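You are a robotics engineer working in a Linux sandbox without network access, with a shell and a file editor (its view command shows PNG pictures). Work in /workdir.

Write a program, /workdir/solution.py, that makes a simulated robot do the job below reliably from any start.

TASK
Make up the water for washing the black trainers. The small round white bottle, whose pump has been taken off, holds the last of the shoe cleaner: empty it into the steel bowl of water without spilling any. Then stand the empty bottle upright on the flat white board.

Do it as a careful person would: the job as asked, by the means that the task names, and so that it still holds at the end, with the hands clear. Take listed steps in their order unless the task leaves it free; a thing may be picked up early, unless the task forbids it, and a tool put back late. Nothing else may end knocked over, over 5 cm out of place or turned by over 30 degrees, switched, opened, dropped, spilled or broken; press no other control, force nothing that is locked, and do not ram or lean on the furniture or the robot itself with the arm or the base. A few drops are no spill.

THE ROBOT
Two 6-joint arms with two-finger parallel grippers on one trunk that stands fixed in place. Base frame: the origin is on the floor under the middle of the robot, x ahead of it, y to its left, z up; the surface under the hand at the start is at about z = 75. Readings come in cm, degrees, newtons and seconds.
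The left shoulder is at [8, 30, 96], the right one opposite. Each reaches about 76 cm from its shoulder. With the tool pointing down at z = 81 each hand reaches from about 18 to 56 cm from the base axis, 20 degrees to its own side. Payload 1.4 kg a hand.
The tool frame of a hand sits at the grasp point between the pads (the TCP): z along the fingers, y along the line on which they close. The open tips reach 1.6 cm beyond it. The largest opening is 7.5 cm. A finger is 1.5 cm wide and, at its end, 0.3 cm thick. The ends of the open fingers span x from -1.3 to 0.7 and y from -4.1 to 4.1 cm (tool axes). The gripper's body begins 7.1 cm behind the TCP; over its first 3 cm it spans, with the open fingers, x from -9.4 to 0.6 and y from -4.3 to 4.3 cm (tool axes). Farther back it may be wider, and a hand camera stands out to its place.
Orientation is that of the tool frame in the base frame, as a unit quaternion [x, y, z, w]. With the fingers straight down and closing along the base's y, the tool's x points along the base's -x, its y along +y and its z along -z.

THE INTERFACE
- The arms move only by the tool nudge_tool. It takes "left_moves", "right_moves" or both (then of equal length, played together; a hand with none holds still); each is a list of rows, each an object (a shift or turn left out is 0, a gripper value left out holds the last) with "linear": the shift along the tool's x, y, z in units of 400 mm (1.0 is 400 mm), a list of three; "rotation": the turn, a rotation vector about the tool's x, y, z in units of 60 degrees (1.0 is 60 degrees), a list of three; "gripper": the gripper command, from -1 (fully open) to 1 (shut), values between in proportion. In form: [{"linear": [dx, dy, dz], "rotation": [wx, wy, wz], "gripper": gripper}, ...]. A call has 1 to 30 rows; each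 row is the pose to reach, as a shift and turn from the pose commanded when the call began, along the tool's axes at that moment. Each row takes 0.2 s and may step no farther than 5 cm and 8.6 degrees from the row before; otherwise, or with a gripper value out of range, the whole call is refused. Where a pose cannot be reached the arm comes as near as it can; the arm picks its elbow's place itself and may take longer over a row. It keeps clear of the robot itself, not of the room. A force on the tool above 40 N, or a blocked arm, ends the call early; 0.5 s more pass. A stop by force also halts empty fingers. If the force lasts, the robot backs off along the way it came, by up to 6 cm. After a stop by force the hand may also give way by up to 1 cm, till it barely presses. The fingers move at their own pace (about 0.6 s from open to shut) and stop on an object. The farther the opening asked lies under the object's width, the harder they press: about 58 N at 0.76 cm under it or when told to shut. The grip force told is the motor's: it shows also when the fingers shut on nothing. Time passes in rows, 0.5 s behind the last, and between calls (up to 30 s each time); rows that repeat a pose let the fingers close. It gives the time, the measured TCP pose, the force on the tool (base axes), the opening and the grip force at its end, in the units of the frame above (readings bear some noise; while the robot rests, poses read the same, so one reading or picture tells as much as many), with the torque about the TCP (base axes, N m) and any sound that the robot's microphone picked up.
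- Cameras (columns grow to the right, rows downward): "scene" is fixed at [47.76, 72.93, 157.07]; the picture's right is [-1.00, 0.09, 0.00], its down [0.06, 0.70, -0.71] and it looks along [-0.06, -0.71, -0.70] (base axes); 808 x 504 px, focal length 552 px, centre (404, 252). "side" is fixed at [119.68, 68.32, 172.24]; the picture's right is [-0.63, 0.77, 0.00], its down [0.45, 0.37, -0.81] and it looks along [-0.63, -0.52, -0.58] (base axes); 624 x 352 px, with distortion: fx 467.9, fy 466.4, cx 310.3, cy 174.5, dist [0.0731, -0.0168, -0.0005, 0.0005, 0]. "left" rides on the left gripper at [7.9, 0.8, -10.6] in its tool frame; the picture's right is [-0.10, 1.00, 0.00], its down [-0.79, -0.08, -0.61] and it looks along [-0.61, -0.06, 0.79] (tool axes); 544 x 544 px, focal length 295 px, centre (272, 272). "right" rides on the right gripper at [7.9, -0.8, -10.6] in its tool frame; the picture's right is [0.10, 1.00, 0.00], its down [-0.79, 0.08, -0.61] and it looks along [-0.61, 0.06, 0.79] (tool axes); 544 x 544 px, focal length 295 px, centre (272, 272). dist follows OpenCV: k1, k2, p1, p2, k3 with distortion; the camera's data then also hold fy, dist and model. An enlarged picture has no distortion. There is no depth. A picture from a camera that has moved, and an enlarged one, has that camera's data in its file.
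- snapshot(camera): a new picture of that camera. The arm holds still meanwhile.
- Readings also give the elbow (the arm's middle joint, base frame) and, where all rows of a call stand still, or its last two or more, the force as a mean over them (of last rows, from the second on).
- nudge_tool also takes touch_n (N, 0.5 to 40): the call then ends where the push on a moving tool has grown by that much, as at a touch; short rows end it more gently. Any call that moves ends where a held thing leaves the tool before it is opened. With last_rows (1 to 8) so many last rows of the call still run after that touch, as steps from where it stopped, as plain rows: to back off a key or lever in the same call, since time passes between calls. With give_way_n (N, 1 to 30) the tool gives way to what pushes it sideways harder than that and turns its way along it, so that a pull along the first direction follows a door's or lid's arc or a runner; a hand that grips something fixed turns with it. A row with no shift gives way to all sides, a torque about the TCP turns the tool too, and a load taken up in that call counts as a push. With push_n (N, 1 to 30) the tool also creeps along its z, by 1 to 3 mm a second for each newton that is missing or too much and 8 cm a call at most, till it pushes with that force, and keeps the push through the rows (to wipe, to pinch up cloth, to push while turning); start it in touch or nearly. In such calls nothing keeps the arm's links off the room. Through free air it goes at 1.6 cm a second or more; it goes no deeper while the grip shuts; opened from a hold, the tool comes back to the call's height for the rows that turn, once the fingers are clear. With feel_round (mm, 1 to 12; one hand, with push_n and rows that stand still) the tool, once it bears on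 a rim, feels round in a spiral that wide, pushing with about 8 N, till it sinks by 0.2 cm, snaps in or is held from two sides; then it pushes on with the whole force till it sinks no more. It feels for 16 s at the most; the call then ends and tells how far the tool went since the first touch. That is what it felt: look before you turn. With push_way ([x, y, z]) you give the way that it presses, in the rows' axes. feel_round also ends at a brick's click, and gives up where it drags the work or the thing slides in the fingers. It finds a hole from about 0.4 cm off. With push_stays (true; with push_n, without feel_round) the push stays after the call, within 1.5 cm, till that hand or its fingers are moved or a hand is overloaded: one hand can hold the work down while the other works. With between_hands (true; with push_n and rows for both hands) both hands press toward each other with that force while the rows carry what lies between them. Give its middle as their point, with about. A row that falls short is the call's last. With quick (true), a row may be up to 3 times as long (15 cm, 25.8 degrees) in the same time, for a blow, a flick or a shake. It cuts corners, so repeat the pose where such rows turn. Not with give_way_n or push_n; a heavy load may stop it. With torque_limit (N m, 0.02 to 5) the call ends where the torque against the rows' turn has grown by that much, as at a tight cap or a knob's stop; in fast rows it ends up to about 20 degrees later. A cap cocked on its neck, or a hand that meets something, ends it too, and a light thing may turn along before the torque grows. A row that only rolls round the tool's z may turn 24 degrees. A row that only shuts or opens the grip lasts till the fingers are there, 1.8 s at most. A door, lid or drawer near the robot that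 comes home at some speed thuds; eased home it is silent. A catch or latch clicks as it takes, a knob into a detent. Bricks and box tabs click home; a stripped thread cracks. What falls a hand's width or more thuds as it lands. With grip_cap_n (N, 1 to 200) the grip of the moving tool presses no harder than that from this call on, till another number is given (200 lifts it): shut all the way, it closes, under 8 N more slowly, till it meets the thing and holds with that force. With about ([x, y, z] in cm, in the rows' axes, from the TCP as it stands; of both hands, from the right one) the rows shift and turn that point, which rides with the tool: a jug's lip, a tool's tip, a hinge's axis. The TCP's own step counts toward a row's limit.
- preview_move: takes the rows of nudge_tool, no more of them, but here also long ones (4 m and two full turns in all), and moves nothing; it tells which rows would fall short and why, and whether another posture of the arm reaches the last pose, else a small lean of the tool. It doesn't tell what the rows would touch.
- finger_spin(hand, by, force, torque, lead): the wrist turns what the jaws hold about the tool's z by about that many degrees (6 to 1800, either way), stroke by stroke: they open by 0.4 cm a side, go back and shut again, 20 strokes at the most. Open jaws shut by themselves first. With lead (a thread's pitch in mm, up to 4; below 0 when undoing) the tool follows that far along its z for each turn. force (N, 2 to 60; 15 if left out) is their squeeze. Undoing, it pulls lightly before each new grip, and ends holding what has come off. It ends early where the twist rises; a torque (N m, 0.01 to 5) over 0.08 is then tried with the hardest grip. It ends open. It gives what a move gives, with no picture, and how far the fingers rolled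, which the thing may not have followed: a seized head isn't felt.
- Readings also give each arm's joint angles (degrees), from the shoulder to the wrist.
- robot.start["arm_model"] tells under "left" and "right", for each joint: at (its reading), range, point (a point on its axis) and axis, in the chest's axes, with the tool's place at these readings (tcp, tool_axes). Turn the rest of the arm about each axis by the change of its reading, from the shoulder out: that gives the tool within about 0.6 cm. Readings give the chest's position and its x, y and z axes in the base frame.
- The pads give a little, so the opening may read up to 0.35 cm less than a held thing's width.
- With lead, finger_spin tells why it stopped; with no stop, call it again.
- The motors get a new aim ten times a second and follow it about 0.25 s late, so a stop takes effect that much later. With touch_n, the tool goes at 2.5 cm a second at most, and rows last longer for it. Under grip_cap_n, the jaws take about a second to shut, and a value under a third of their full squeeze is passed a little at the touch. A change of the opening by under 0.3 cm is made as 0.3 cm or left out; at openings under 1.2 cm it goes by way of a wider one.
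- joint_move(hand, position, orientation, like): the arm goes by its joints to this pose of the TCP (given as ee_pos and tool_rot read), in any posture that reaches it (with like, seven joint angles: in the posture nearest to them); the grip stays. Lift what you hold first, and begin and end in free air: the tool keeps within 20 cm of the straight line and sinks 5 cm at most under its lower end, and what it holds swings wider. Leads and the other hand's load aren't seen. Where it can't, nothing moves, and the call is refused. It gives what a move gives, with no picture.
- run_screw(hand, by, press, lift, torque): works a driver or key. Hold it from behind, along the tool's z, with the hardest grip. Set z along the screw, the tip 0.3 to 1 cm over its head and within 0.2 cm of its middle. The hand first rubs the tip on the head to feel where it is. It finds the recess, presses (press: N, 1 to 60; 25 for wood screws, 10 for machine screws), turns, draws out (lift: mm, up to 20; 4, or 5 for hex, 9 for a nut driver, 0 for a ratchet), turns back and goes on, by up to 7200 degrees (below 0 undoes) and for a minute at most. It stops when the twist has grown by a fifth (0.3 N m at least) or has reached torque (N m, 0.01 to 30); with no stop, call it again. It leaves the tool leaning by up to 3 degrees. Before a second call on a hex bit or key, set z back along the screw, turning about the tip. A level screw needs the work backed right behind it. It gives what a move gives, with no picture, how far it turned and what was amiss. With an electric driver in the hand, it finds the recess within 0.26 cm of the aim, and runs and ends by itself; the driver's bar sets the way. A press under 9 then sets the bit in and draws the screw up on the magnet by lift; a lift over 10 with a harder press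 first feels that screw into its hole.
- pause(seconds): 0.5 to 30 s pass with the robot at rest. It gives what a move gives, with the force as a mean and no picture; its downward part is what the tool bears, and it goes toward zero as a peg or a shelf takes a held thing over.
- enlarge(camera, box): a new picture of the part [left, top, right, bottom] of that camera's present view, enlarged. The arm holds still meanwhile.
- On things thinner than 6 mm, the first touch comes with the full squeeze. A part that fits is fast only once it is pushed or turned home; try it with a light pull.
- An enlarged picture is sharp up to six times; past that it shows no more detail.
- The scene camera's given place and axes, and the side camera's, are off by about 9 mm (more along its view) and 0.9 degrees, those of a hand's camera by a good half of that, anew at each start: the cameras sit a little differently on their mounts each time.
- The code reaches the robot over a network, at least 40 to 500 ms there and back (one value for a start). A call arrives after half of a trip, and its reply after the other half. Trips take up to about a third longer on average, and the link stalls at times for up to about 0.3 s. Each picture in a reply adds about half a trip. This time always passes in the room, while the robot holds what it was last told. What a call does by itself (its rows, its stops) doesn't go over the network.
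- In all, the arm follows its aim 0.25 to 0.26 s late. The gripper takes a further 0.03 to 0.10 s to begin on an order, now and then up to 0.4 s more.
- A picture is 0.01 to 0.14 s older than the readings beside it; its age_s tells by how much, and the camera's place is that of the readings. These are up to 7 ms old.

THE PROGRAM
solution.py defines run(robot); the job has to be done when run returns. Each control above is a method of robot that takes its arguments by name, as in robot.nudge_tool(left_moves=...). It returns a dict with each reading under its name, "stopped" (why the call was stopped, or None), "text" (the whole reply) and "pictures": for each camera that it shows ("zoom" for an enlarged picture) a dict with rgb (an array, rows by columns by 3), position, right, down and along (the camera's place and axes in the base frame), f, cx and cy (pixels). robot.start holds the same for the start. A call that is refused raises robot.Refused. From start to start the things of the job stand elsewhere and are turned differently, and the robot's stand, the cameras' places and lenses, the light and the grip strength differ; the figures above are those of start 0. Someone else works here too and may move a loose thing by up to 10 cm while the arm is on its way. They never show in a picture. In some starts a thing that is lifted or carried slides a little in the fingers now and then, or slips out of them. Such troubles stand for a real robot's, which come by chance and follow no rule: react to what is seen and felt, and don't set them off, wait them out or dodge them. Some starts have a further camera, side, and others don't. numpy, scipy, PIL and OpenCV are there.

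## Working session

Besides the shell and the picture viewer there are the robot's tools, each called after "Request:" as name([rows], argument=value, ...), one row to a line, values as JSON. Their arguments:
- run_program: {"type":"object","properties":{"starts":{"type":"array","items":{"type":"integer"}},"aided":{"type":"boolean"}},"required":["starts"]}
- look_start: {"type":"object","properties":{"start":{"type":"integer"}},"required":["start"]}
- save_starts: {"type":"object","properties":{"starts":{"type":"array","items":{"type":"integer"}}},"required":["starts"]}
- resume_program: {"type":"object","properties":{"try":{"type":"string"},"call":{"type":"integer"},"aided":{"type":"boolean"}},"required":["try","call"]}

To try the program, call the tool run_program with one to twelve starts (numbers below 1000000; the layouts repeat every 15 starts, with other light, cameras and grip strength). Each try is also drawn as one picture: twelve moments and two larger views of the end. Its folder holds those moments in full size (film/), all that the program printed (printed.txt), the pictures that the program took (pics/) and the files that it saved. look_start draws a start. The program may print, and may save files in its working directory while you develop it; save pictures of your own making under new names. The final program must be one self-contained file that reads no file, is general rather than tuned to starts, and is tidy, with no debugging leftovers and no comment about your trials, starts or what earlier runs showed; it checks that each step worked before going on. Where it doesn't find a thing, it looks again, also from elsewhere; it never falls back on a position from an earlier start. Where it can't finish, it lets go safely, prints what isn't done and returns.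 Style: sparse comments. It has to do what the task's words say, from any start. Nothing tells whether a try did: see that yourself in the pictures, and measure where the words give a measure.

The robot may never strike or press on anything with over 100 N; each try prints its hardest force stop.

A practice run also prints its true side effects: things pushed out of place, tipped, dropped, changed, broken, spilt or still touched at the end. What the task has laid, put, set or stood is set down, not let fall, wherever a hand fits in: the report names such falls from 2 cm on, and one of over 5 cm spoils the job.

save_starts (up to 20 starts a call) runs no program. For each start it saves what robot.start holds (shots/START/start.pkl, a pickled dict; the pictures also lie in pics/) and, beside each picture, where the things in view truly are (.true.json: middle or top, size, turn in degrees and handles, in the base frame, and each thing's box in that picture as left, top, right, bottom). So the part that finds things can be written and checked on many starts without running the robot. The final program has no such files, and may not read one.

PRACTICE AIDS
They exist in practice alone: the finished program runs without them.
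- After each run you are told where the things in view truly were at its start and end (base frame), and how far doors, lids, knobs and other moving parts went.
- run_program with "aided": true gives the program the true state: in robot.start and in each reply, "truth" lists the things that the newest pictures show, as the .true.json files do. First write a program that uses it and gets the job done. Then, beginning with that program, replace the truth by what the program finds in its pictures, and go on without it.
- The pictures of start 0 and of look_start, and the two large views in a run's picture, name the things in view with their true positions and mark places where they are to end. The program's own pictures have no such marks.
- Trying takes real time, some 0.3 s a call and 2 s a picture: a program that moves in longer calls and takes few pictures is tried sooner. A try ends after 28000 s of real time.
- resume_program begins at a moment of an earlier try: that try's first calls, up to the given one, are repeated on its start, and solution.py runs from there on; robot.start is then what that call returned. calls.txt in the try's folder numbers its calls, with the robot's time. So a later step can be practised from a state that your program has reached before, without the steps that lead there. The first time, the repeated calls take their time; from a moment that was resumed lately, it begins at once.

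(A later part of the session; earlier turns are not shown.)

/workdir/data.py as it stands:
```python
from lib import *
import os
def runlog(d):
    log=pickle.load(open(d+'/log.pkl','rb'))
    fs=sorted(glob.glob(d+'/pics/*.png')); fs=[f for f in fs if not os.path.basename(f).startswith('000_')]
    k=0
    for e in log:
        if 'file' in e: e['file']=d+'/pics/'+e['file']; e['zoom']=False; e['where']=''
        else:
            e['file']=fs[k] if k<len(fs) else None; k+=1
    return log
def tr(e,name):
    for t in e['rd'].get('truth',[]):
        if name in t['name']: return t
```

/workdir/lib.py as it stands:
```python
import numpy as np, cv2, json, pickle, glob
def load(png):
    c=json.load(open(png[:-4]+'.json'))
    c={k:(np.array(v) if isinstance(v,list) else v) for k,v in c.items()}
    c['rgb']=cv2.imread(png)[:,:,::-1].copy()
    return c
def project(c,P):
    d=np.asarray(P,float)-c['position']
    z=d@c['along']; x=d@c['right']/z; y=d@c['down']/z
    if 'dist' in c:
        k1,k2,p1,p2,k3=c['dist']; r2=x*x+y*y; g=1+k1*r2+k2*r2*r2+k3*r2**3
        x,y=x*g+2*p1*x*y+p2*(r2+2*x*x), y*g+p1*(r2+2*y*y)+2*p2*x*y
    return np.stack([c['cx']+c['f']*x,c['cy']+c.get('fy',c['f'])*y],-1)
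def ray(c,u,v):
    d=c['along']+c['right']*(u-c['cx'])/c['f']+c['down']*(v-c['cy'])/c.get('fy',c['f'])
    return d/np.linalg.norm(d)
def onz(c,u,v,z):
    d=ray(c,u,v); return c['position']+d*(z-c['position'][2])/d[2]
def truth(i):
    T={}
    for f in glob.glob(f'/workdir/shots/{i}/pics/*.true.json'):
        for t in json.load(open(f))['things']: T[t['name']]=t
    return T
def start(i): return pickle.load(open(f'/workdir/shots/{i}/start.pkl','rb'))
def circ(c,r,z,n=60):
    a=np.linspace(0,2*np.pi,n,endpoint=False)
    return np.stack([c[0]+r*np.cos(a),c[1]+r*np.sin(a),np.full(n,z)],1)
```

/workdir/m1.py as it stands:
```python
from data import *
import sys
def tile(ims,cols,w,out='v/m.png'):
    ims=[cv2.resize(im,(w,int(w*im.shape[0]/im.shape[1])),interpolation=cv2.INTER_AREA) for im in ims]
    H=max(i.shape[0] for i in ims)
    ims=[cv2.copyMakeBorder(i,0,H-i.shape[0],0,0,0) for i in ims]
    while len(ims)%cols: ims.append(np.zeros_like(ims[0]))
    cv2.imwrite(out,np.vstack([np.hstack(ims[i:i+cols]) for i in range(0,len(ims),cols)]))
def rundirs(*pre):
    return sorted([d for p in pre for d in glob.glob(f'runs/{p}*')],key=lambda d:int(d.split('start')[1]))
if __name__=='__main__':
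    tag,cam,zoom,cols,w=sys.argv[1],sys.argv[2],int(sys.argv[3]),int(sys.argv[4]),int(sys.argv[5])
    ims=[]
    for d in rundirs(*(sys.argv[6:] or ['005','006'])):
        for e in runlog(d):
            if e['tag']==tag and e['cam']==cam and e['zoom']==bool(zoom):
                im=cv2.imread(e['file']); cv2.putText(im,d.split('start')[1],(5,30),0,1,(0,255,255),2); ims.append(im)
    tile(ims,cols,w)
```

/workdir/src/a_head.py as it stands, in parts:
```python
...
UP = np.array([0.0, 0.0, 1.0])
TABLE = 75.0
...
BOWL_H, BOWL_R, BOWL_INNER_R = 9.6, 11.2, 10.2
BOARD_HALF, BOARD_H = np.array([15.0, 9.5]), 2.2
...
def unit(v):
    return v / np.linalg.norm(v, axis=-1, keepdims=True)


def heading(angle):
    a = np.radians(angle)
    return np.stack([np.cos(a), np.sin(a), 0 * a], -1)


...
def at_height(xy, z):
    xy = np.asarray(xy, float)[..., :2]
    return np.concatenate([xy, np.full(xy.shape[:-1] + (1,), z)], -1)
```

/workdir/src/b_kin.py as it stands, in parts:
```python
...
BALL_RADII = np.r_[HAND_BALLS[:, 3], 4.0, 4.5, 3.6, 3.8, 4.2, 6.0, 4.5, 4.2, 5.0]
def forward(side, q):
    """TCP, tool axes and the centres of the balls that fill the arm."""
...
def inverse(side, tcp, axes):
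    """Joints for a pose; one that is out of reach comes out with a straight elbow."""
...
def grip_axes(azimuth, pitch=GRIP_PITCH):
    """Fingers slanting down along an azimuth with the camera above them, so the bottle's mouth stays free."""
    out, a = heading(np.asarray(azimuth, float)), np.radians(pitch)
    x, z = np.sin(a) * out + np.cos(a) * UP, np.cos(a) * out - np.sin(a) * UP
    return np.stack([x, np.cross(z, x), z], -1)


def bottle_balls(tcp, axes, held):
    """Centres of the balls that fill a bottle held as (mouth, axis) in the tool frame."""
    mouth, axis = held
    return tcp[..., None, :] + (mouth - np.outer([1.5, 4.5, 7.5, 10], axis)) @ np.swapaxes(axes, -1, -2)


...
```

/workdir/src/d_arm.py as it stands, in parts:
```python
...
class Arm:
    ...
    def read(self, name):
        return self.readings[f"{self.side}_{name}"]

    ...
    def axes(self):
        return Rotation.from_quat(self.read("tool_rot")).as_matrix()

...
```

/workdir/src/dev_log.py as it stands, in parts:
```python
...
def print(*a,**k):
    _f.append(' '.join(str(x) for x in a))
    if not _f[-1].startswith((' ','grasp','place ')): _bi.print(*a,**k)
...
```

View /workdir/v/m.png

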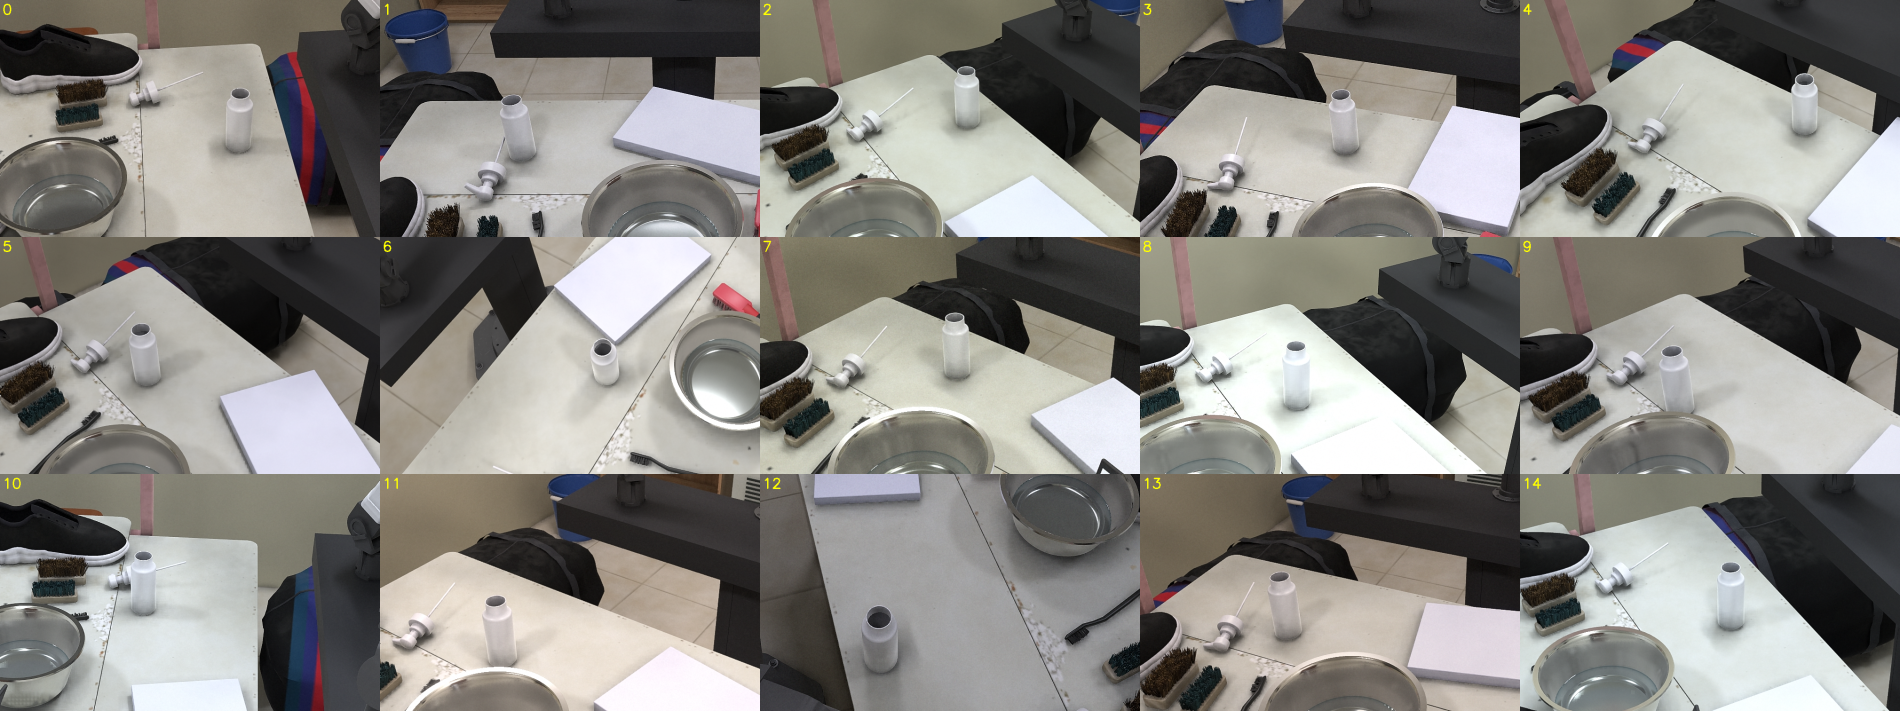

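```bash
cd /workdir && cat > src/c_vision.py <<'E'
# ---------------------------------------------------------------- vision

class View:
    """A picture with its camera model. Balls (centres, radii) mark what hides the room."""

    def __init__(self, picture, balls=None):
        self.eye = np.array(picture["position"], float)
        self.axes = np.array([picture[k] for k in ("right", "down", "along")], float)
        self.focal = np.array([picture["f"], picture.get("fy") or picture["f"]], float)
        self.centre = np.array([picture["cx"], picture["cy"]], float) - 0.5
        self.dist = picture.get("dist")
        self.rgb = cv2.GaussianBlur(np.asarray(picture["rgb"], np.float32), (0, 0), 0.6)
        self.size = np.array(self.rgb.shape[1::-1])
        self.free = np.ones(self.size[::-1] // 4, np.float32)
        if balls is not None:
            v, u = np.indices(self.free.shape) * 4 + 1.5
            rays, offsets = self.ray(np.stack([u, v], -1)), balls[0] - self.eye
            reach = (offsets ** 2).sum(1) - balls[1] ** 2
            self.free[(rays @ offsets[reach > 0].T > np.sqrt(reach[reach > 0])).any(-1)] = 0

    def project(self, points):
        p = (points - self.eye) @ self.axes.T
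        xy = np.clip(p[..., :2] / np.maximum(p[..., 2:], 1e-3), -1.6, 1.6)
        if self.dist is not None:
            r2 = (xy ** 2).sum(-1, keepdims=True)
            xy = xy * (1 + r2 * (self.dist[0] + r2 * (self.dist[1] + r2 * self.dist[4])))
        return xy * self.focal + self.centre

    def ray(self, pixels):
        return unit(at_height((pixels - self.centre) / self.focal, 1.0) @ self.axes)

    def sample(self, points):
        """Log colour at each point, and whether the point is in sight."""
        uv = self.project(points).astype(np.float32)
        flat = uv.reshape(-1, uv.shape[-2], 2)
        colour = cv2.remap(self.rgb, flat, None, cv2.INTER_LINEAR, borderMode=cv2.BORDER_REPLICATE)
        seen = cv2.remap(self.free, (flat - 1.5) / 4, None, cv2.INTER_NEAREST)
        return np.log(colour + 12).reshape(uv.shape[:-1] + (3,)), seen.reshape(uv.shape[:-1])

    def plan(self, z, area, step):
        """The view redrawn from above for things at height z: points, log colour and what is in sight."""
        (x0, y0), (x1, y1) = area
        points = at_height(np.stack(np.meshgrid(np.arange(x0, x1, step), np.arange(y0, y1, step)), -1), z)
        return (points,) + self.sample(points)


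def around(point, reach):
    return point[:2] - reach, point[:2] + reach


def blur(image, sigma):
    return cv2.GaussianBlur(image, (0, 0), sigma)


def slopes(image, sigma):
    """The gradient, scaled so that a step of one gives about one."""
    smooth = blur(image, sigma)
    return [cv2.Sobel(smooth, cv2.CV_32F, *d, scale=sigma * 0.32) for d in ((1, 0), (0, 1))]


def mean_over(image, offsets):
    """For every pixel, the mean of the image at the given (x, y) offsets from it."""
    offsets = np.rint(offsets).astype(int)
    n = np.abs(offsets).max()
    kernel = np.zeros((2 * n + 1, 2 * n + 1), np.float32)
    np.add.at(kernel, (offsets[:, 1] + n, offsets[:, 0] + n), 1 / len(offsets))
    return cv2.filter2D(image, -1, kernel, borderType=cv2.BORDER_CONSTANT)


def shifted(image, offset):
    move = np.array([[1, 0, -offset[0]], [0, 1, -offset[1]]], np.float32)
    return cv2.warpAffine(image, move, image.shape[::-1], borderMode=cv2.BORDER_REPLICATE)


def peaks(score, count, apart):
    tops = np.argwhere(score == cv2.dilate(score, np.ones((apart, apart), np.uint8)))
    return [tuple(t) for t in tops[np.argsort(-score[tuple(tops.T)])[:count]]]


def bowl_scores(view, area):
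    step = 0.25
    points, colour, seen = view.plan(TABLE + BOWL_H, (np.subtract(area[0], 12), np.add(area[1], 12)), step)
    gx, gy = slopes(colour.mean(-1), 1.0)
    size = np.hypot(gx, gy) + 1e-6
    score = 0
    for angle in np.arange(0, 180, 15.0):
        normal = heading(angle)
        edge = np.minimum(size / 0.1, 1) * ((gx * normal[0] + gy * normal[1]) / size) ** 8
        edge = blur(cv2.dilate(edge * seen, np.ones((3, 3), np.uint8)), 1.0) + 0.3 * (1 - seen)
        arcs = heading(angle + np.add.outer([0, 180], np.arange(-7.0, 8))).reshape(-1, 3)[:, :2]
        score += mean_over(edge, np.vstack([arcs * BOWL_R, arcs * BOWL_INNER_R]) / step) / 12
    return points, score


def board_scores(view, area, yaws):
    step = 0.4
    points, colour, seen = view.plan(TABLE + BOARD_H, (np.subtract(area[0], 18), np.add(area[1], 18)), step)
    blue = np.ascontiguousarray(colour[..., 2])
    gx, gy = slopes(blue, 0.8)
    white = np.percentile(blue[seen > 0], 85) if seen.any() else 0
    flaw = np.maximum(np.clip(np.hypot(gx, gy) / 0.05 - 0.5, 0, 1), np.clip((white - blue) / 0.25 - 0.5, 0, 1)) * seen
    grid = np.stack(np.meshgrid(*(np.arange(1.4 - h, h - 1.3, step) for h in BOARD_HALF)), -1).reshape(-1, 2)
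    scores = []
    for yaw in yaws:
        score = -1.5 * mean_over(flaw, grid @ heading(np.array([yaw, yaw + 90]))[:, :2] / step)
        for k in range(4):
            normal, along = heading(np.array([yaw + 90 * k, yaw + 90 * k + 90]))[:, :2]
            across, sideways = -(gx * normal[0] + gy * normal[1]), np.abs(gx * along[0] + gy * along[1])
            edge = np.clip((across - 1.5 * sideways) / 0.04, 0, 1) * seen
            edge = blur(cv2.dilate(edge, np.ones((2, 2), np.uint8) if 0 else CROSS), 1.0) + 0.35 * (1 - seen)
            half = BOARD_HALF[1 - k % 2]
            line = BOARD_HALF[k % 2] * normal + np.outer(np.arange(0.6 - half, half - 0.5, step), along)
            score += (mean_over(edge - 0.35, line / step) + 0.35) / 4
        scores.append(score)
    return points, np.array(scores)

CROSS = cv2.getStructuringElement(cv2.MORPH_CROSS, (3, 3))
E
cat > bench.py <<'E'
from data import *
from m1 import tile, rundirs
import time
def code(*parts):
    g={}
    exec(compile(''.join(open(f'/workdir/src/{p}.py').read() for p in parts),'sol','exec'),g); return g
G=code('a_head','b_kin','c_vision'); globals().update({k:v for k,v in G.items() if not k.startswith('__')})
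np.set_printoptions(suppress=True,precision=2,linewidth=200)
def pose(rd,side): return np.array(rd[side+'_ee_pos']),Rotation.from_quat(rd[side+'_tool_rot']).as_matrix()
def balls(rd):
    c=[];r=[]
    for side in('left','right'):
        t,a=pose(rd,side); b=forward(side,inverse(side,t,a))[2]; c.append(b); r.append(BALL_RADII+0.8)
        if rd[side+'_width']<5:
            u=grip_axes(0.).T@UP; c.append(bottle_balls(t,a,(u*4.55,u))); r.append(np.full(4,2.8))
    return np.vstack(c),np.concatenate(r)
def cases(tags,cams=None,runs=('005','006')):
    for d in rundirs(*runs):
        log=runlog(d); T={}
        for e in log:
            for t in e['rd'].get('truth',[]): T[t['name'].split()[-1]]=t
            cam=e['cam']+('Z' if e['zoom'] else '')
            if e['tag'] in tags and (cams is None or cam in cams):
                e['T']=dict(T); e['name']=f"{d.split('start')[1]:>2} {e['tag']} {cam}"; e['pic']=load(e['file']); e['dir']=d
                yield e
def shots(ids,cams=('scene','side')):
    for i in ids:
        s=start(i); T={k.split()[-1]:v for k,v in truth(i).items()}
        for c in cams:
            if c in s['pictures']: yield dict(name=f'{i:>2} shot {c}',pic=s['pictures'][c],rd=s,T=T,cam=c)
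E
cat > t1.py <<'E'
from bench import *
AREA=((20,-45),(85,45))
for e in itertools.chain(cases(['survey'],['scene','side']),shots(range(15,20))):
    v=View(e['pic'],balls(e['rd'])); t0=time.time()
    P,s=bowl_scores(v,AREA); pk=peaks(s,2,41); b=np.array(e['T']['bowl']['centre'])
    o=f"{e['name']:18} bowl {s[pk[0]]:.2f}/{s[pk[1]]:.2f} err {(P[pk[0]]-b)[:2]}"; t1=time.time()
    yaws=np.arange(0,180,3.); P,S=board_scores(v,AREA,yaws); s=S.max(0); pk=peaks(s,2,35); b=np.array(e['T']['board']['centre'])
    dy=(yaws[S[(slice(None),)+pk[0]].argmax()]-e['T']['board']['yaw']+90)%180-90
    print(f"{o:60} board {s[pk[0]]:.2f}/{s[pk[1]]:.2f} err {(P[pk[0]]-b)[:2]} {dy:.0f}   {t1-t0:.2f}s {time.time()-t1:.2f}s")
E
python t1.py; python - <<'E'
from lib import *
for i in range(5):
    for j in (i,i+15):
        T=truth(j); print(j,[(T[k]['centre'],T[k]['yaw']) for k in ('foam cleaner bottle','steel bowl','white shelf board') if k in T])
E
```

```text
 0 survey scene    bowl 0.95/0.58 err [0.8 0.9]              board 0.97/0.55 err [ 0.7 -0.1] 0   0.30s 1.46s
 0 survey side     bowl 0.92/0.57 err [-0.95 -0.35]          board 0.81/0.56 err [-2.1 -0.1] 0   0.28s 1.44s
 1 survey scene    bowl 0.90/0.60 err [0.05 0.15]            board 0.99/0.45 err [-0.2 -0.1] 1   0.26s 1.43s
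 1 survey side     bowl 0.90/0.58 err [-0.7 -0.6]            board 0.75/0.47 err [-0.6 -0.5] -2   0.27s 1.45s
 2 survey scene    bowl 0.91/0.59 err [-0.45  1.65]          board 0.89/0.51 err [-0.   1.6] 0   0.26s 1.43s
 2 survey side     bowl 0.88/0.56 err [-2.45 -1.35]          board 0.89/0.49 err [-2.4 -0.8] 0   0.28s 1.42s
 3 survey scene    bowl 0.86/0.61 err [2.3 0.9]              board 0.83/0.55 err [2.4 0.7] -1   0.28s 1.47s
 3 survey side     bowl 0.89/0.57 err [-0.2 -0.6]            board 0.95/0.57 err [-0.4 -0.1] -1   0.29s 1.46s
 4 survey scene    bowl 0.81/0.56 err [0.55 0.65]            board 0.96/0.61 err [0.1 0.5] 1   0.28s 1.48s
 5 survey scene    bowl 0.91/0.59 err [ 0.3 -0.1]            board 0.98/0.52 err [-0.3 -0.5] -1   0.26s 1.37s
 6 survey scene    bowl 0.94/0.57 err [ 0.05 -0.6 ]          board 0.97/0.53 err [ 0.5 -0.5] 1   0.27s 1.33s
 6 survey side     bowl 0.90/0.55 err [ 0.55 -0.1 ]          board 0.98/0.55 err [ 0.5 -0.5] 1   0.26s 1.36s
 7 survey scene    bowl 0.92/0.57 err [-0.2  -0.35]          board 0.76/0.51 err [-0.5 -0.4] 0   0.25s 1.28s
 7 survey side     bowl 0.83/0.60 err [ 0.8  -0.85]          board 0.97/0.39 err [ 1.1 -1.2] 0   0.25s 1.23s
 8 survey scene    bowl 0.92/0.57 err [0.55 0.4 ]            board 0.68/0.48 err [1.8 1.5] -1   0.24s 1.25s
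 8 survey side     bowl 0.86/0.66 err [0.8 0.9]              board 0.85/0.43 err [-0.2  1.1] -1   0.25s 1.38s
 9 survey scene    bowl 0.91/0.55 err [-1.2 -1.6]            board 0.98/0.56 err [-2.  -1.4] 1   0.27s 1.38s
10 survey scene    bowl 0.93/0.57 err [0.8  4.15]            board 0.93/0.55 err [1.3 3.4] 1   0.26s 1.38s
10 survey side     bowl 0.84/0.56 err [-0.45  0.9 ]          board 0.97/0.49 err [0.1 0.6] 1   0.27s 1.35s
11 survey scene    bowl 0.90/0.49 err [3.3  0.65]            board 0.57/0.54 err [3.1 0.4] 1   0.28s 1.35s
11 survey side     bowl 0.86/0.55 err [ 0.55 -1.6 ]          board 0.99/0.52 err [-0.1 -1.2] 1   0.27s 1.36s
12 survey scene    bowl 0.85/0.59 err [-0.2 -1.6]            board 0.98/0.51 err [ 0.1 -0.9] 1   0.26s 1.41s
12 survey side     bowl 0.96/0.62 err [-0.2  -0.35]          board 0.93/0.44 err [-0.3 -0.5] 1   0.29s 1.41s
13 survey scene    bowl 0.89/0.51 err [1.05 0.65]            board 0.85/0.46 err [1.1 0.5] 0   0.26s 1.36s
13 survey side     bowl 0.79/0.58 err [-0.95  1.4 ]          board 0.90/0.45 err [-1.7  1.3] 0   0.29s 1.40s
14 survey scene    bowl 0.86/0.58 err [ 0.3  -6.35]          board 0.94/0.57 err [-0.5 -6.2] -1   0.27s 1.37s
14 survey side     bowl 0.88/0.61 err [1.3  0.15]            board 0.67/0.48 err [ 1.1 -0.2] -1   0.26s 1.40s
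15 shot scene      bowl 0.71/0.58 err [ 1.05 -1.85]          board 0.67/0.55 err [ 0.7 -1.7] -3   0.27s 1.37s
15 shot side       bowl 0.94/0.60 err [-0.2  -0.35]          board 0.80/0.54 err [ 0.3 -0.9] 0   0.28s 1.50s
16 shot scene      bowl 0.96/0.53 err [-0.45  0.15]          board 0.94/0.46 err [0.6 0.3] -2   0.29s 1.43s
16 shot side       bowl 0.86/0.55 err [-0.45 -0.35]          board 0.85/0.47 err [ 0.2 -0.1] 1   0.30s 1.48s
17 shot scene      bowl 0.86/0.60 err [0.55 0.9 ]            board 0.85/0.54 err [-0.   0.8] 0   0.27s 1.45s
17 shot side       bowl 0.84/0.56 err [-0.7  -0.85]          board 0.84/0.53 err [-0.4 -0.8] 0   0.28s 1.43s
18 shot scene      bowl 0.89/0.60 err [ 1.05 -0.6 ]          board 0.83/0.52 err [ 1.6 -0.9] -1   0.29s 1.39s
18 shot side       bowl 0.84/0.59 err [2.05 2.9 ]            board 0.82/0.57 err [2.  2.7] -1   0.26s 1.40s
19 shot scene      bowl 0.92/0.62 err [-0.45 -1.6 ]          board 0.65/0.48 err [ 0.1 -1.5] -2   0.27s 1.29s
19 shot side       bowl 0.95/0.60 err [0.05 0.15]            board 0.96/0.51 err [0.1 0.1] 1   0.27s 1.32s
0 [([31.7, -21.3, 81.2], 50.0), ([63.7, -4.4, 79.8], 90.0), ([34.9, 25.9, 76.1], -171.0)]
15 [([31.7, -21.3, 81.2], 50.0), ([63.7, -4.4, 79.8], 90.0), ([34.9, 25.9, 76.1], -171.0)]
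1 [([44.7, -31.1, 81.2], 9.0), ([68.7, -4.4, 79.8], 90.0), ([39.4, 3.1, 76.1], 68.0)]
16 [([44.7, -31.1, 81.2], 9.0), ([68.7, -4.4, 79.8], 90.0), ([39.4, 3.1, 76.1], 68.0)]
2 [([35.4, -28.6, 81.2], 142.0), ([68.7, -4.4, 79.8], 90.0), ([44.8, 9.0, 76.1], -87.0)]
17 [([35.4, -28.6, 81.2], 142.0), ([68.7, -4.4, 79.8], 90.0), ([44.8, 9.0, 76.1], -87.0)]
3 [([39.6, -20.2, 81.2], 58.0), ([68.7, -4.4, 79.8], 90.0), ([39.2, 5.5, 76.1], -2.0)]
18 [([39.6, -20.2, 81.2], 58.0), ([68.7, -4.4, 79.8], 90.0), ([39.2, 5.5, 76.1], -2.0)]
4 [([28.7, -10.2, 81.2], 156.0), ([63.7, 0.6, 79.8], 90.0), ([32.7, 13.3, 76.1], 179.0)]
19 [([28.7, -10.2, 81.2], 156.0), ([63.7, 0.6, 79.8], 90.0), ([32.7, 13.3, 76.1], 179.0)]
```

```bash
cd /workdir && cat > t2.py <<'E'
from bench import *
for e in cases(['prepour']):
    v=View(e['pic'],balls(e['rd'])); b=np.array(e['T']['bowl']['centre'])
    P,s=bowl_scores(v,around(b,15)); pk=peaks(s,2,41)
    seen=v.sample(circ(b,11,84.6)[None])[1].mean()
    print(f"{e['name']:18} bowl {s[pk[0]]:.2f}/{s[pk[1]]:.2f} err {(P[pk[0]]-b)[:2]} seen {seen:.2f}",end='\n' if e['cam']=='scene' else '   |  ')
for e in cases(['preplace']):
    v=View(e['pic'],balls(e['rd']));b=np.array(e['T']['board']['centre'])
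    yaws=np.arange(0,180,3.); P,S=board_scores(v,around(b,15),yaws); s=S.max(0); pk=peaks(s,2,35)
    dy=(yaws[S[(slice(None),)+pk[0]].argmax()]-e['T']['board']['yaw']+90)%180-90
    print(f"{e['name']:18} board {s[pk[0]]:.2f}/{s[pk[1]]:.2f} err {(P[pk[0]]-b)[:2]} {dy:.0f}",end='\n' if e['cam']=='scene' else '   |  ')
E
python t2.py; python m1.py prepour right 0 5 380
```

```text
 0 prepour right   bowl 0.47/0.41 err [ 0. -4.] seen 0.22   |   0 prepour scene   bowl 0.72/0.51 err [0.75 0.75] seen 0.60
 1 prepour right   bowl 0.48/0.39 err [-0.75  0.  ] seen 0.25   |   1 prepour scene   bowl 0.77/0.41 err [0.25 0.  ] seen 0.75
 2 prepour right   bowl 0.48/0.39 err [0.5 1. ] seen 0.22   |   2 prepour scene   bowl 0.73/0.51 err [-0.5  1.5] seen 0.70
 3 prepour right   bowl 0.49/0.39 err [1.75 3.25] seen 0.25   |   3 prepour scene   bowl 0.73/0.54 err [2. 1.] seen 0.75
 4 prepour right   bowl 0.46/0.45 err [1.5  2.75] seen 0.22   |   4 prepour scene   bowl 0.62/0.38 err [0.5  0.75] seen 0.52
 5 prepour right   bowl 0.46/0.45 err [15.5  -7.25] seen 0.23   |   5 prepour scene   bowl 0.81/0.42 err [0.25 0.  ] seen 0.77
 6 prepour right   bowl 0.46/0.39 err [0.   0.25] seen 0.22   |   6 prepour scene   bowl 0.82/0.54 err [ 0.  -0.5] seen 0.78
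 7 prepour right   bowl 0.48/0.39 err [-0.75 -0.75] seen 0.25   |   7 prepour scene   bowl 0.81/0.46 err [-0.25 -0.5 ] seen 0.83
 8 prepour right   bowl 0.50/0.40 err [1.5  0.75] seen 0.25   |   8 prepour scene   bowl 0.77/0.53 err [0.75 0.5 ] seen 0.72
 9 prepour right   bowl 0.47/0.42 err [0.   0.25] seen 0.25   |   9 prepour scene   bowl 0.80/0.48 err [-1.25 -1.25] seen 0.82
10 prepour right   bowl 0.50/0.41 err [0.  1.5] seen 0.25   |  10 prepour scene   bowl 0.77/0.52 err [0.75 4.25] seen 0.67
11 prepour right   bowl 0.49/0.39 err [1.25 1.5 ] seen 0.25   |  11 prepour scene   bowl 0.78/0.46 err [3.25 0.75] seen 0.77
12 prepour right   bowl 0.49/0.40 err [-0.25  1.  ] seen 0.27   |  12 prepour scene   bowl 0.77/0.52 err [-0.75 -1.75] seen 0.73
13 prepour right   bowl 0.47/0.40 err [-0.5  -1.75] seen 0.27   |  13 prepour scene   bowl 0.79/0.45 err [1.   0.75] seen 0.87
14 prepour right   bowl 0.48/0.40 err [ 0.75 -0.5 ] seen 0.23   |  14 prepour scene   bowl 0.70/0.57 err [ 0.5 -6. ] seen 0.75
 0 preplace right  board 0.61/0.41 err [-0.6 -1.8] -3   |   0 preplace scene  board 0.98/0.54 err [1.  0.2] 0
 1 preplace right  board 0.70/0.45 err [-0.6 -1.4] 1   |   1 preplace scene  board 0.94/0.48 err [ 0.2 -0.2] 1
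 2 preplace right  board 0.68/0.48 err [-0.2  0.6] -3   |   2 preplace scene  board 0.78/0.50 err [0.2 1.8] 0
 3 preplace right  board 0.47/0.43 err [-1.8  3. ] -1   |   3 preplace scene  board 0.77/0.53 err [2.2 0.6] -1
 4 preplace right  board 0.65/0.53 err [0.6 2.6] 1   |   4 preplace scene  board 0.78/0.59 err [0.2 0.2] -2
 5 preplace right  board 0.65/0.42 err [-0.6  0.2] -4   |   5 preplace scene  board 0.75/0.52 err [-0.2 -0.2] -1
 6 preplace right  board 0.70/0.49 err [ 0.6 -0.2] -2   |   6 preplace scene  board 0.84/0.55 err [ 0.2 -0.6] 1
 7 preplace right  board 0.57/0.44 err [-0.2  2.6] 0   |   7 preplace scene  board 0.58/0.48 err [-0.6 -0.2] 0
 8 preplace right  board 0.71/0.51 err [0.2 0.2] 2   |   8 preplace scene  board 0.73/0.48 err [1.8 1.4] -1
 9 preplace right  board 0.73/0.41 err [-1.  3.] 1   |   9 preplace scene  board 0.96/0.48 err [-1.8 -1. ] 1
10 preplace right  board 0.67/0.48 err [-0.2  1.4] -5   |  10 preplace scene  board 0.73/0.43 err [1.4 3.4] 1
11 preplace right  board 0.69/0.43 err [-0.2  1.8] 1   |  11 preplace scene  board 0.49/0.47 err [3.  0.6] 1
12 preplace right  board 0.74/0.40 err [-0.6  0.2] -2   |  12 preplace scene  board 0.78/0.46 err [-0.2 -1. ] 1
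13 preplace right  board 0.69/0.46 err [ 1.  -3.8] 3   |  13 preplace scene  board 0.78/0.48 err [1.4 0.6] 0
14 preplace right  board 0.66/0.48 err [ 0.2 -1.4] 2   |  14 preplace scene  board 0.95/0.55 err [-0.6 -5.8] -1
```

View /workdir/v/m.png

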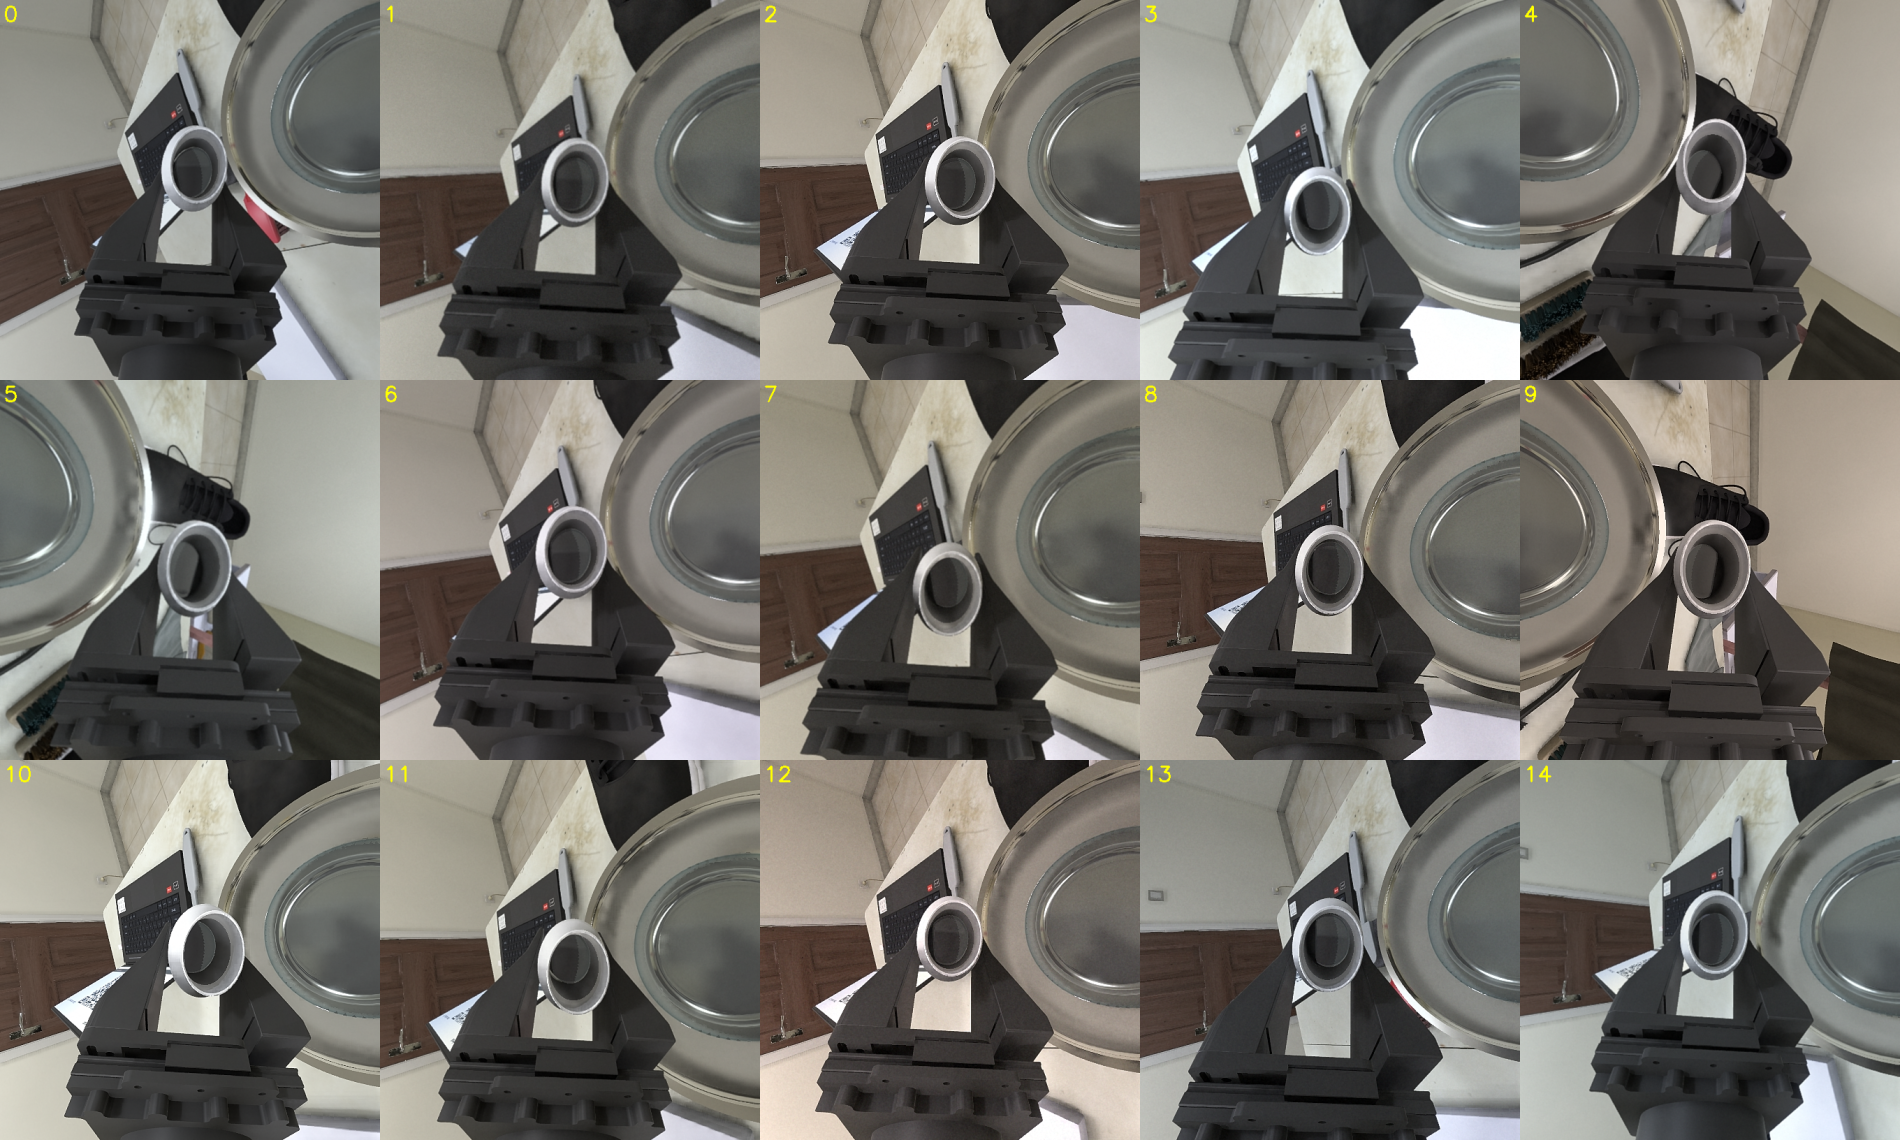

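```bash
cd /workdir && cat > t3.py <<'E'
from bench import *
AREA=((20,-45),(85,45))
for e in itertools.chain(cases(['survey'],['scene','side']),cases(['preplace'],['right'])):
    v=View(e['pic'],balls(e['rd'])); b=np.array(e['T']['board']['centre'])
    P,c,seen=v.plan(77.2,AREA,0.4); ch=blur(c[...,2]-c[...,0],1.5); cg=blur(c[...,2]-c[...,1],1.5); bl=c[...,2]
    white=np.percentile(bl[seen>0],85); br=(seen>0)&(bl>white-0.35)
    m=(np.linalg.norm(P[...,:2]-b[:2],axis=-1)<6.5)&br
    print(f"{e['name']:18} white {np.exp(white)-12:.0f} board {np.exp(np.median(c[m],0))-12} b-r {np.percentile(ch[br],[20,35,50,70])*100} board {np.median(ch[m])*100:.1f} | b-g {np.percentile(cg[br],[20,35,50,70])*100} board {np.median(cg[m])*100:.1f}")
E
python t3.py
```

```text
 0 survey scene    white 195 board [234.31 230.72 238.61] b-r [-8.14 -7.46 -6.92 -5.82] board 1.7 | b-g [-5.46 -5.04 -4.64 -3.73] board 3.2
 0 survey side     white 245 board [254.45 252.72 254.5 ] b-r [-2.3  -1.56 -0.97  0.05] board 0.0 | b-g [0.04 0.44 0.8  1.47] board 0.7
 1 survey scene    white 223 board [210.78 211.   228.26] b-r [-2.33 -1.59 -0.88  3.97] board 7.6 | b-g [-1.48 -0.97 -0.41  3.1 ] board 7.5
 1 survey side     white 224 board [242.68 242.38 248.64] b-r [-7.92 -6.98 -6.15 -1.75] board 2.3 | b-g [-6.65 -6.02 -5.36 -1.75] board 2.4
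 2 survey scene    white 210 board [235.35 243.65 254.51] b-r [-4.88 -3.93 -3.25 -1.93] board 7.4 | b-g [-6.57 -5.98 -5.5  -4.04] board 4.1
 2 survey side     white 241 board [254.76 254.73 254.74] b-r [-11.59 -10.02  -8.36  -5.13] board -0.0 | b-g [-6.96 -6.04 -5.45 -1.98] board 0.0
 3 survey scene    white 250 board [254.35 254.31 254.23] b-r [-5.96 -4.85 -4.14 -0.11] board -0.0 | b-g [-4.15 -3.36 -2.8  -0.07] board -0.0
 3 survey side     white 253 board [254.61 254.6  254.63] b-r [-7.91 -6.25 -4.   -1.66] board 0.0 | b-g [-6.24 -5.2  -3.53 -1.09] board 0.0
 4 survey scene    white 229 board [242.17 248.18 254.78] b-r [-3.23 -2.59 -1.99 -0.96] board 4.9 | b-g [-4.38 -3.94 -3.45 -2.5 ] board 2.5
 5 survey scene    white 223 board [244.97 245.45 254.84] b-r [-4.45 -3.7  -2.92 -1.65] board 3.7 | b-g [-3.38 -2.82 -2.28 -1.09] board 3.5
 6 survey scene    white 232 board [254.84 254.81 254.84] b-r [-6.6  -5.63 -4.83 -3.69] board -0.0 | b-g [-4.95 -4.3  -3.76 -2.84] board 0.0
 6 survey side     white 221 board [250.94 251.9  254.53] b-r [-5.43 -4.5  -3.77 -2.51] board 1.3 | b-g [-4.51 -3.89 -3.31 -2.17] board 0.9
 7 survey scene    white 226 board [235.7  238.35 248.35] b-r [-7.62 -6.96 -6.4  -3.11] board 5.0 | b-g [-7.68 -7.23 -6.79 -3.64] board 3.9
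 7 survey side     white 186 board [197.93 196.72 205.68] b-r [-8.77 -8.11 -7.21  2.9 ] board 3.6 | b-g [-7.25 -6.76 -6.02  1.9 ] board 4.2
 8 survey scene    white 254 board [254.78 254.8  254.79] b-r [-0.89 -0.09  0.01  0.39] board 0.0 | b-g [-3.75 -3.07 -1.71 -0.04] board -0.0
 8 survey side     white 208 board [201.27 209.13 224.49] b-r [0.46 1.29 2.11 7.36] board 10.4 | b-g [-2.15 -1.53 -0.86  2.99] board 6.7
 9 survey scene    white 215 board [227.53 228.97 242.95] b-r [-2.72 -1.85 -1.27  0.22] board 6.3 | b-g [-2.5  -1.92 -1.47 -0.14] board 5.6
10 survey scene    white 231 board [242.31 249.95 254.57] b-r [1.15 1.9  2.72 3.63] board 4.6 | b-g [-1.07 -0.5   0.07  0.88] board 1.7
10 survey side     white 240 board [254.47 254.28 254.47] b-r [-3.42 -2.26 -1.49  0.  ] board 0.0 | b-g [-1.98 -1.13 -0.49  0.24] board 0.1
11 survey scene    white 218 board [254.52 247.82 254.4 ] b-r [-11.58 -10.49  -9.79  -7.9 ] board -0.0 | b-g [-6.48 -5.79 -5.29 -3.71] board 2.4
11 survey side     white 186 board [216.59 213.82 221.69] b-r [-8.07 -7.33 -6.74 -5.37] board 2.2 | b-g [-5.56 -5.11 -4.63 -3.38] board 3.4
12 survey scene    white 198 board [214.57 214.52 233.45] b-r [-1.12 -0.45  0.14  1.16] board 8.0 | b-g [-0.39  0.03  0.41  1.19] board 8.1
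12 survey side     white 224 board [248.   243.85 254.24] b-r [-5.88 -4.88 -4.23 -3.15] board 2.3 | b-g [-3.54 -2.89 -2.39 -1.53] board 3.9
13 survey scene    white 223 board [226.76 217.05 226.02] b-r [-10.8  -10.12  -9.49  -5.44] board -0.3 | b-g [-5.91 -5.4  -4.88 -1.92] board 3.8
13 survey side     white 209 board [214.68 213.98 230.6 ] b-r [-3.58 -2.8  -1.91  2.08] board 6.8 | b-g [-2.48 -1.9  -1.17  2.04] board 7.1
14 survey scene    white 243 board [251.68 254.7  254.7 ] b-r [1.8  2.63 3.14 3.72] board 1.0 | b-g [-0.85 -0.44 -0.08  0.16] board -0.0
14 survey side     white 217 board [225.35 229.1  235.41] b-r [-0.94  0.1   0.78  1.8 ] board 4.2 | b-g [-2.43 -1.59 -1.08 -0.32] board 2.6
 0 preplace right  white 239 board [218.52 225.39 241.07] b-r [-1.73 -1.1   0.45  7.44] board 9.3 | b-g [-3.27 -2.81 -1.61  4.85] board 6.4
 1 preplace right  white 195 board [nan nan nan] b-r [-4.58 -4.08 -3.55 -2.83] board nan | b-g [-4.88 -4.49 -4.14 -3.58] board nan
 2 preplace right  white 225 board [nan nan nan] b-r [-8.78 -7.7  -7.04 -6.06] board nan | b-g [-6.54 -5.91 -5.48 -4.77] board nan
 3 preplace right  white 240 board [nan nan nan] b-r [1.2  1.63 2.   2.51] board nan | b-g [-2.04 -1.71 -1.42 -1.  ] board nan
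 4 preplace right  white 234 board [nan nan nan] b-r [-6.72 -6.16 -5.65 -5.  ] board nan | b-g [-4.46 -4.11 -3.75 -3.23] board nan
 5 preplace right  white 213 board [nan nan nan] b-r [-1.48 -0.5   0.29  1.41] board nan | b-g [-3.88 -3.23 -2.7  -1.9 ] board nan
 6 preplace right  white 208 board [nan nan nan] b-r [-5.79 -5.27 -4.82 -4.08] board nan | b-g [-3.48 -3.12 -2.79 -2.27] board nan
 7 preplace right  white 202 board [nan nan nan] b-r [-10.97 -10.36  -9.96  -9.43] board nan | b-g [-8.34 -7.96 -7.69 -7.3 ] board nan
 8 preplace right  white 208 board [nan nan nan] b-r [-8.11 -7.62 -7.18 -6.41] board nan | b-g [-5.82 -5.47 -5.17 -4.53] board nan
 9 preplace right  white 216 board [232.54 219.47 218.38] b-r [-13.28 -12.33  -7.37  -5.69] board -5.8 | b-g [-7.42 -6.73 -1.66 -0.25] board -0.3
10 preplace right  white 225 board [nan nan nan] b-r [-4.97 -4.39 -4.02 -3.54] board nan | b-g [-5.23 -4.88 -4.61 -4.22] board nan
11 preplace right  white 210 board [230.82 231.87 241.68] b-r [-7.49 -6.86 -6.4  -5.7 ] board 4.3 | b-g [-6.79 -6.41 -6.07 -5.5 ] board 3.9
12 preplace right  white 233 board [238.37 225.54 235.54] b-r [-12.46 -11.94 -11.41  -9.63] board -1.1 | b-g [-6.55 -6.22 -5.79 -4.03] board 4.2
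13 preplace right  white 211 board [nan nan nan] b-r [-0.89 -0.25  0.18  0.96] board nan | b-g [-2.47 -2.07 -1.75 -1.17] board nan
14 preplace right  white 240 board [222.51 231.77 243.28] b-r [1.83 2.2  2.55 3.3 ] board 8.6 | b-g [-1.88 -1.59 -1.3  -0.67] board 4.7
numpy/_core/fromnumeric.py:3860: RuntimeWarning: Mean of empty slice.
  return _methods._mean(a, axis=axis, dtype=dtype,
numpy/_core/_methods.py:136: RuntimeWarning: invalid value encountered in divide
  ret = um.true_divide(
numpy/_core/_methods.py:144: RuntimeWarning: invalid value encountered in divide
  ret = ret.dtype.type(ret / rcount)
```

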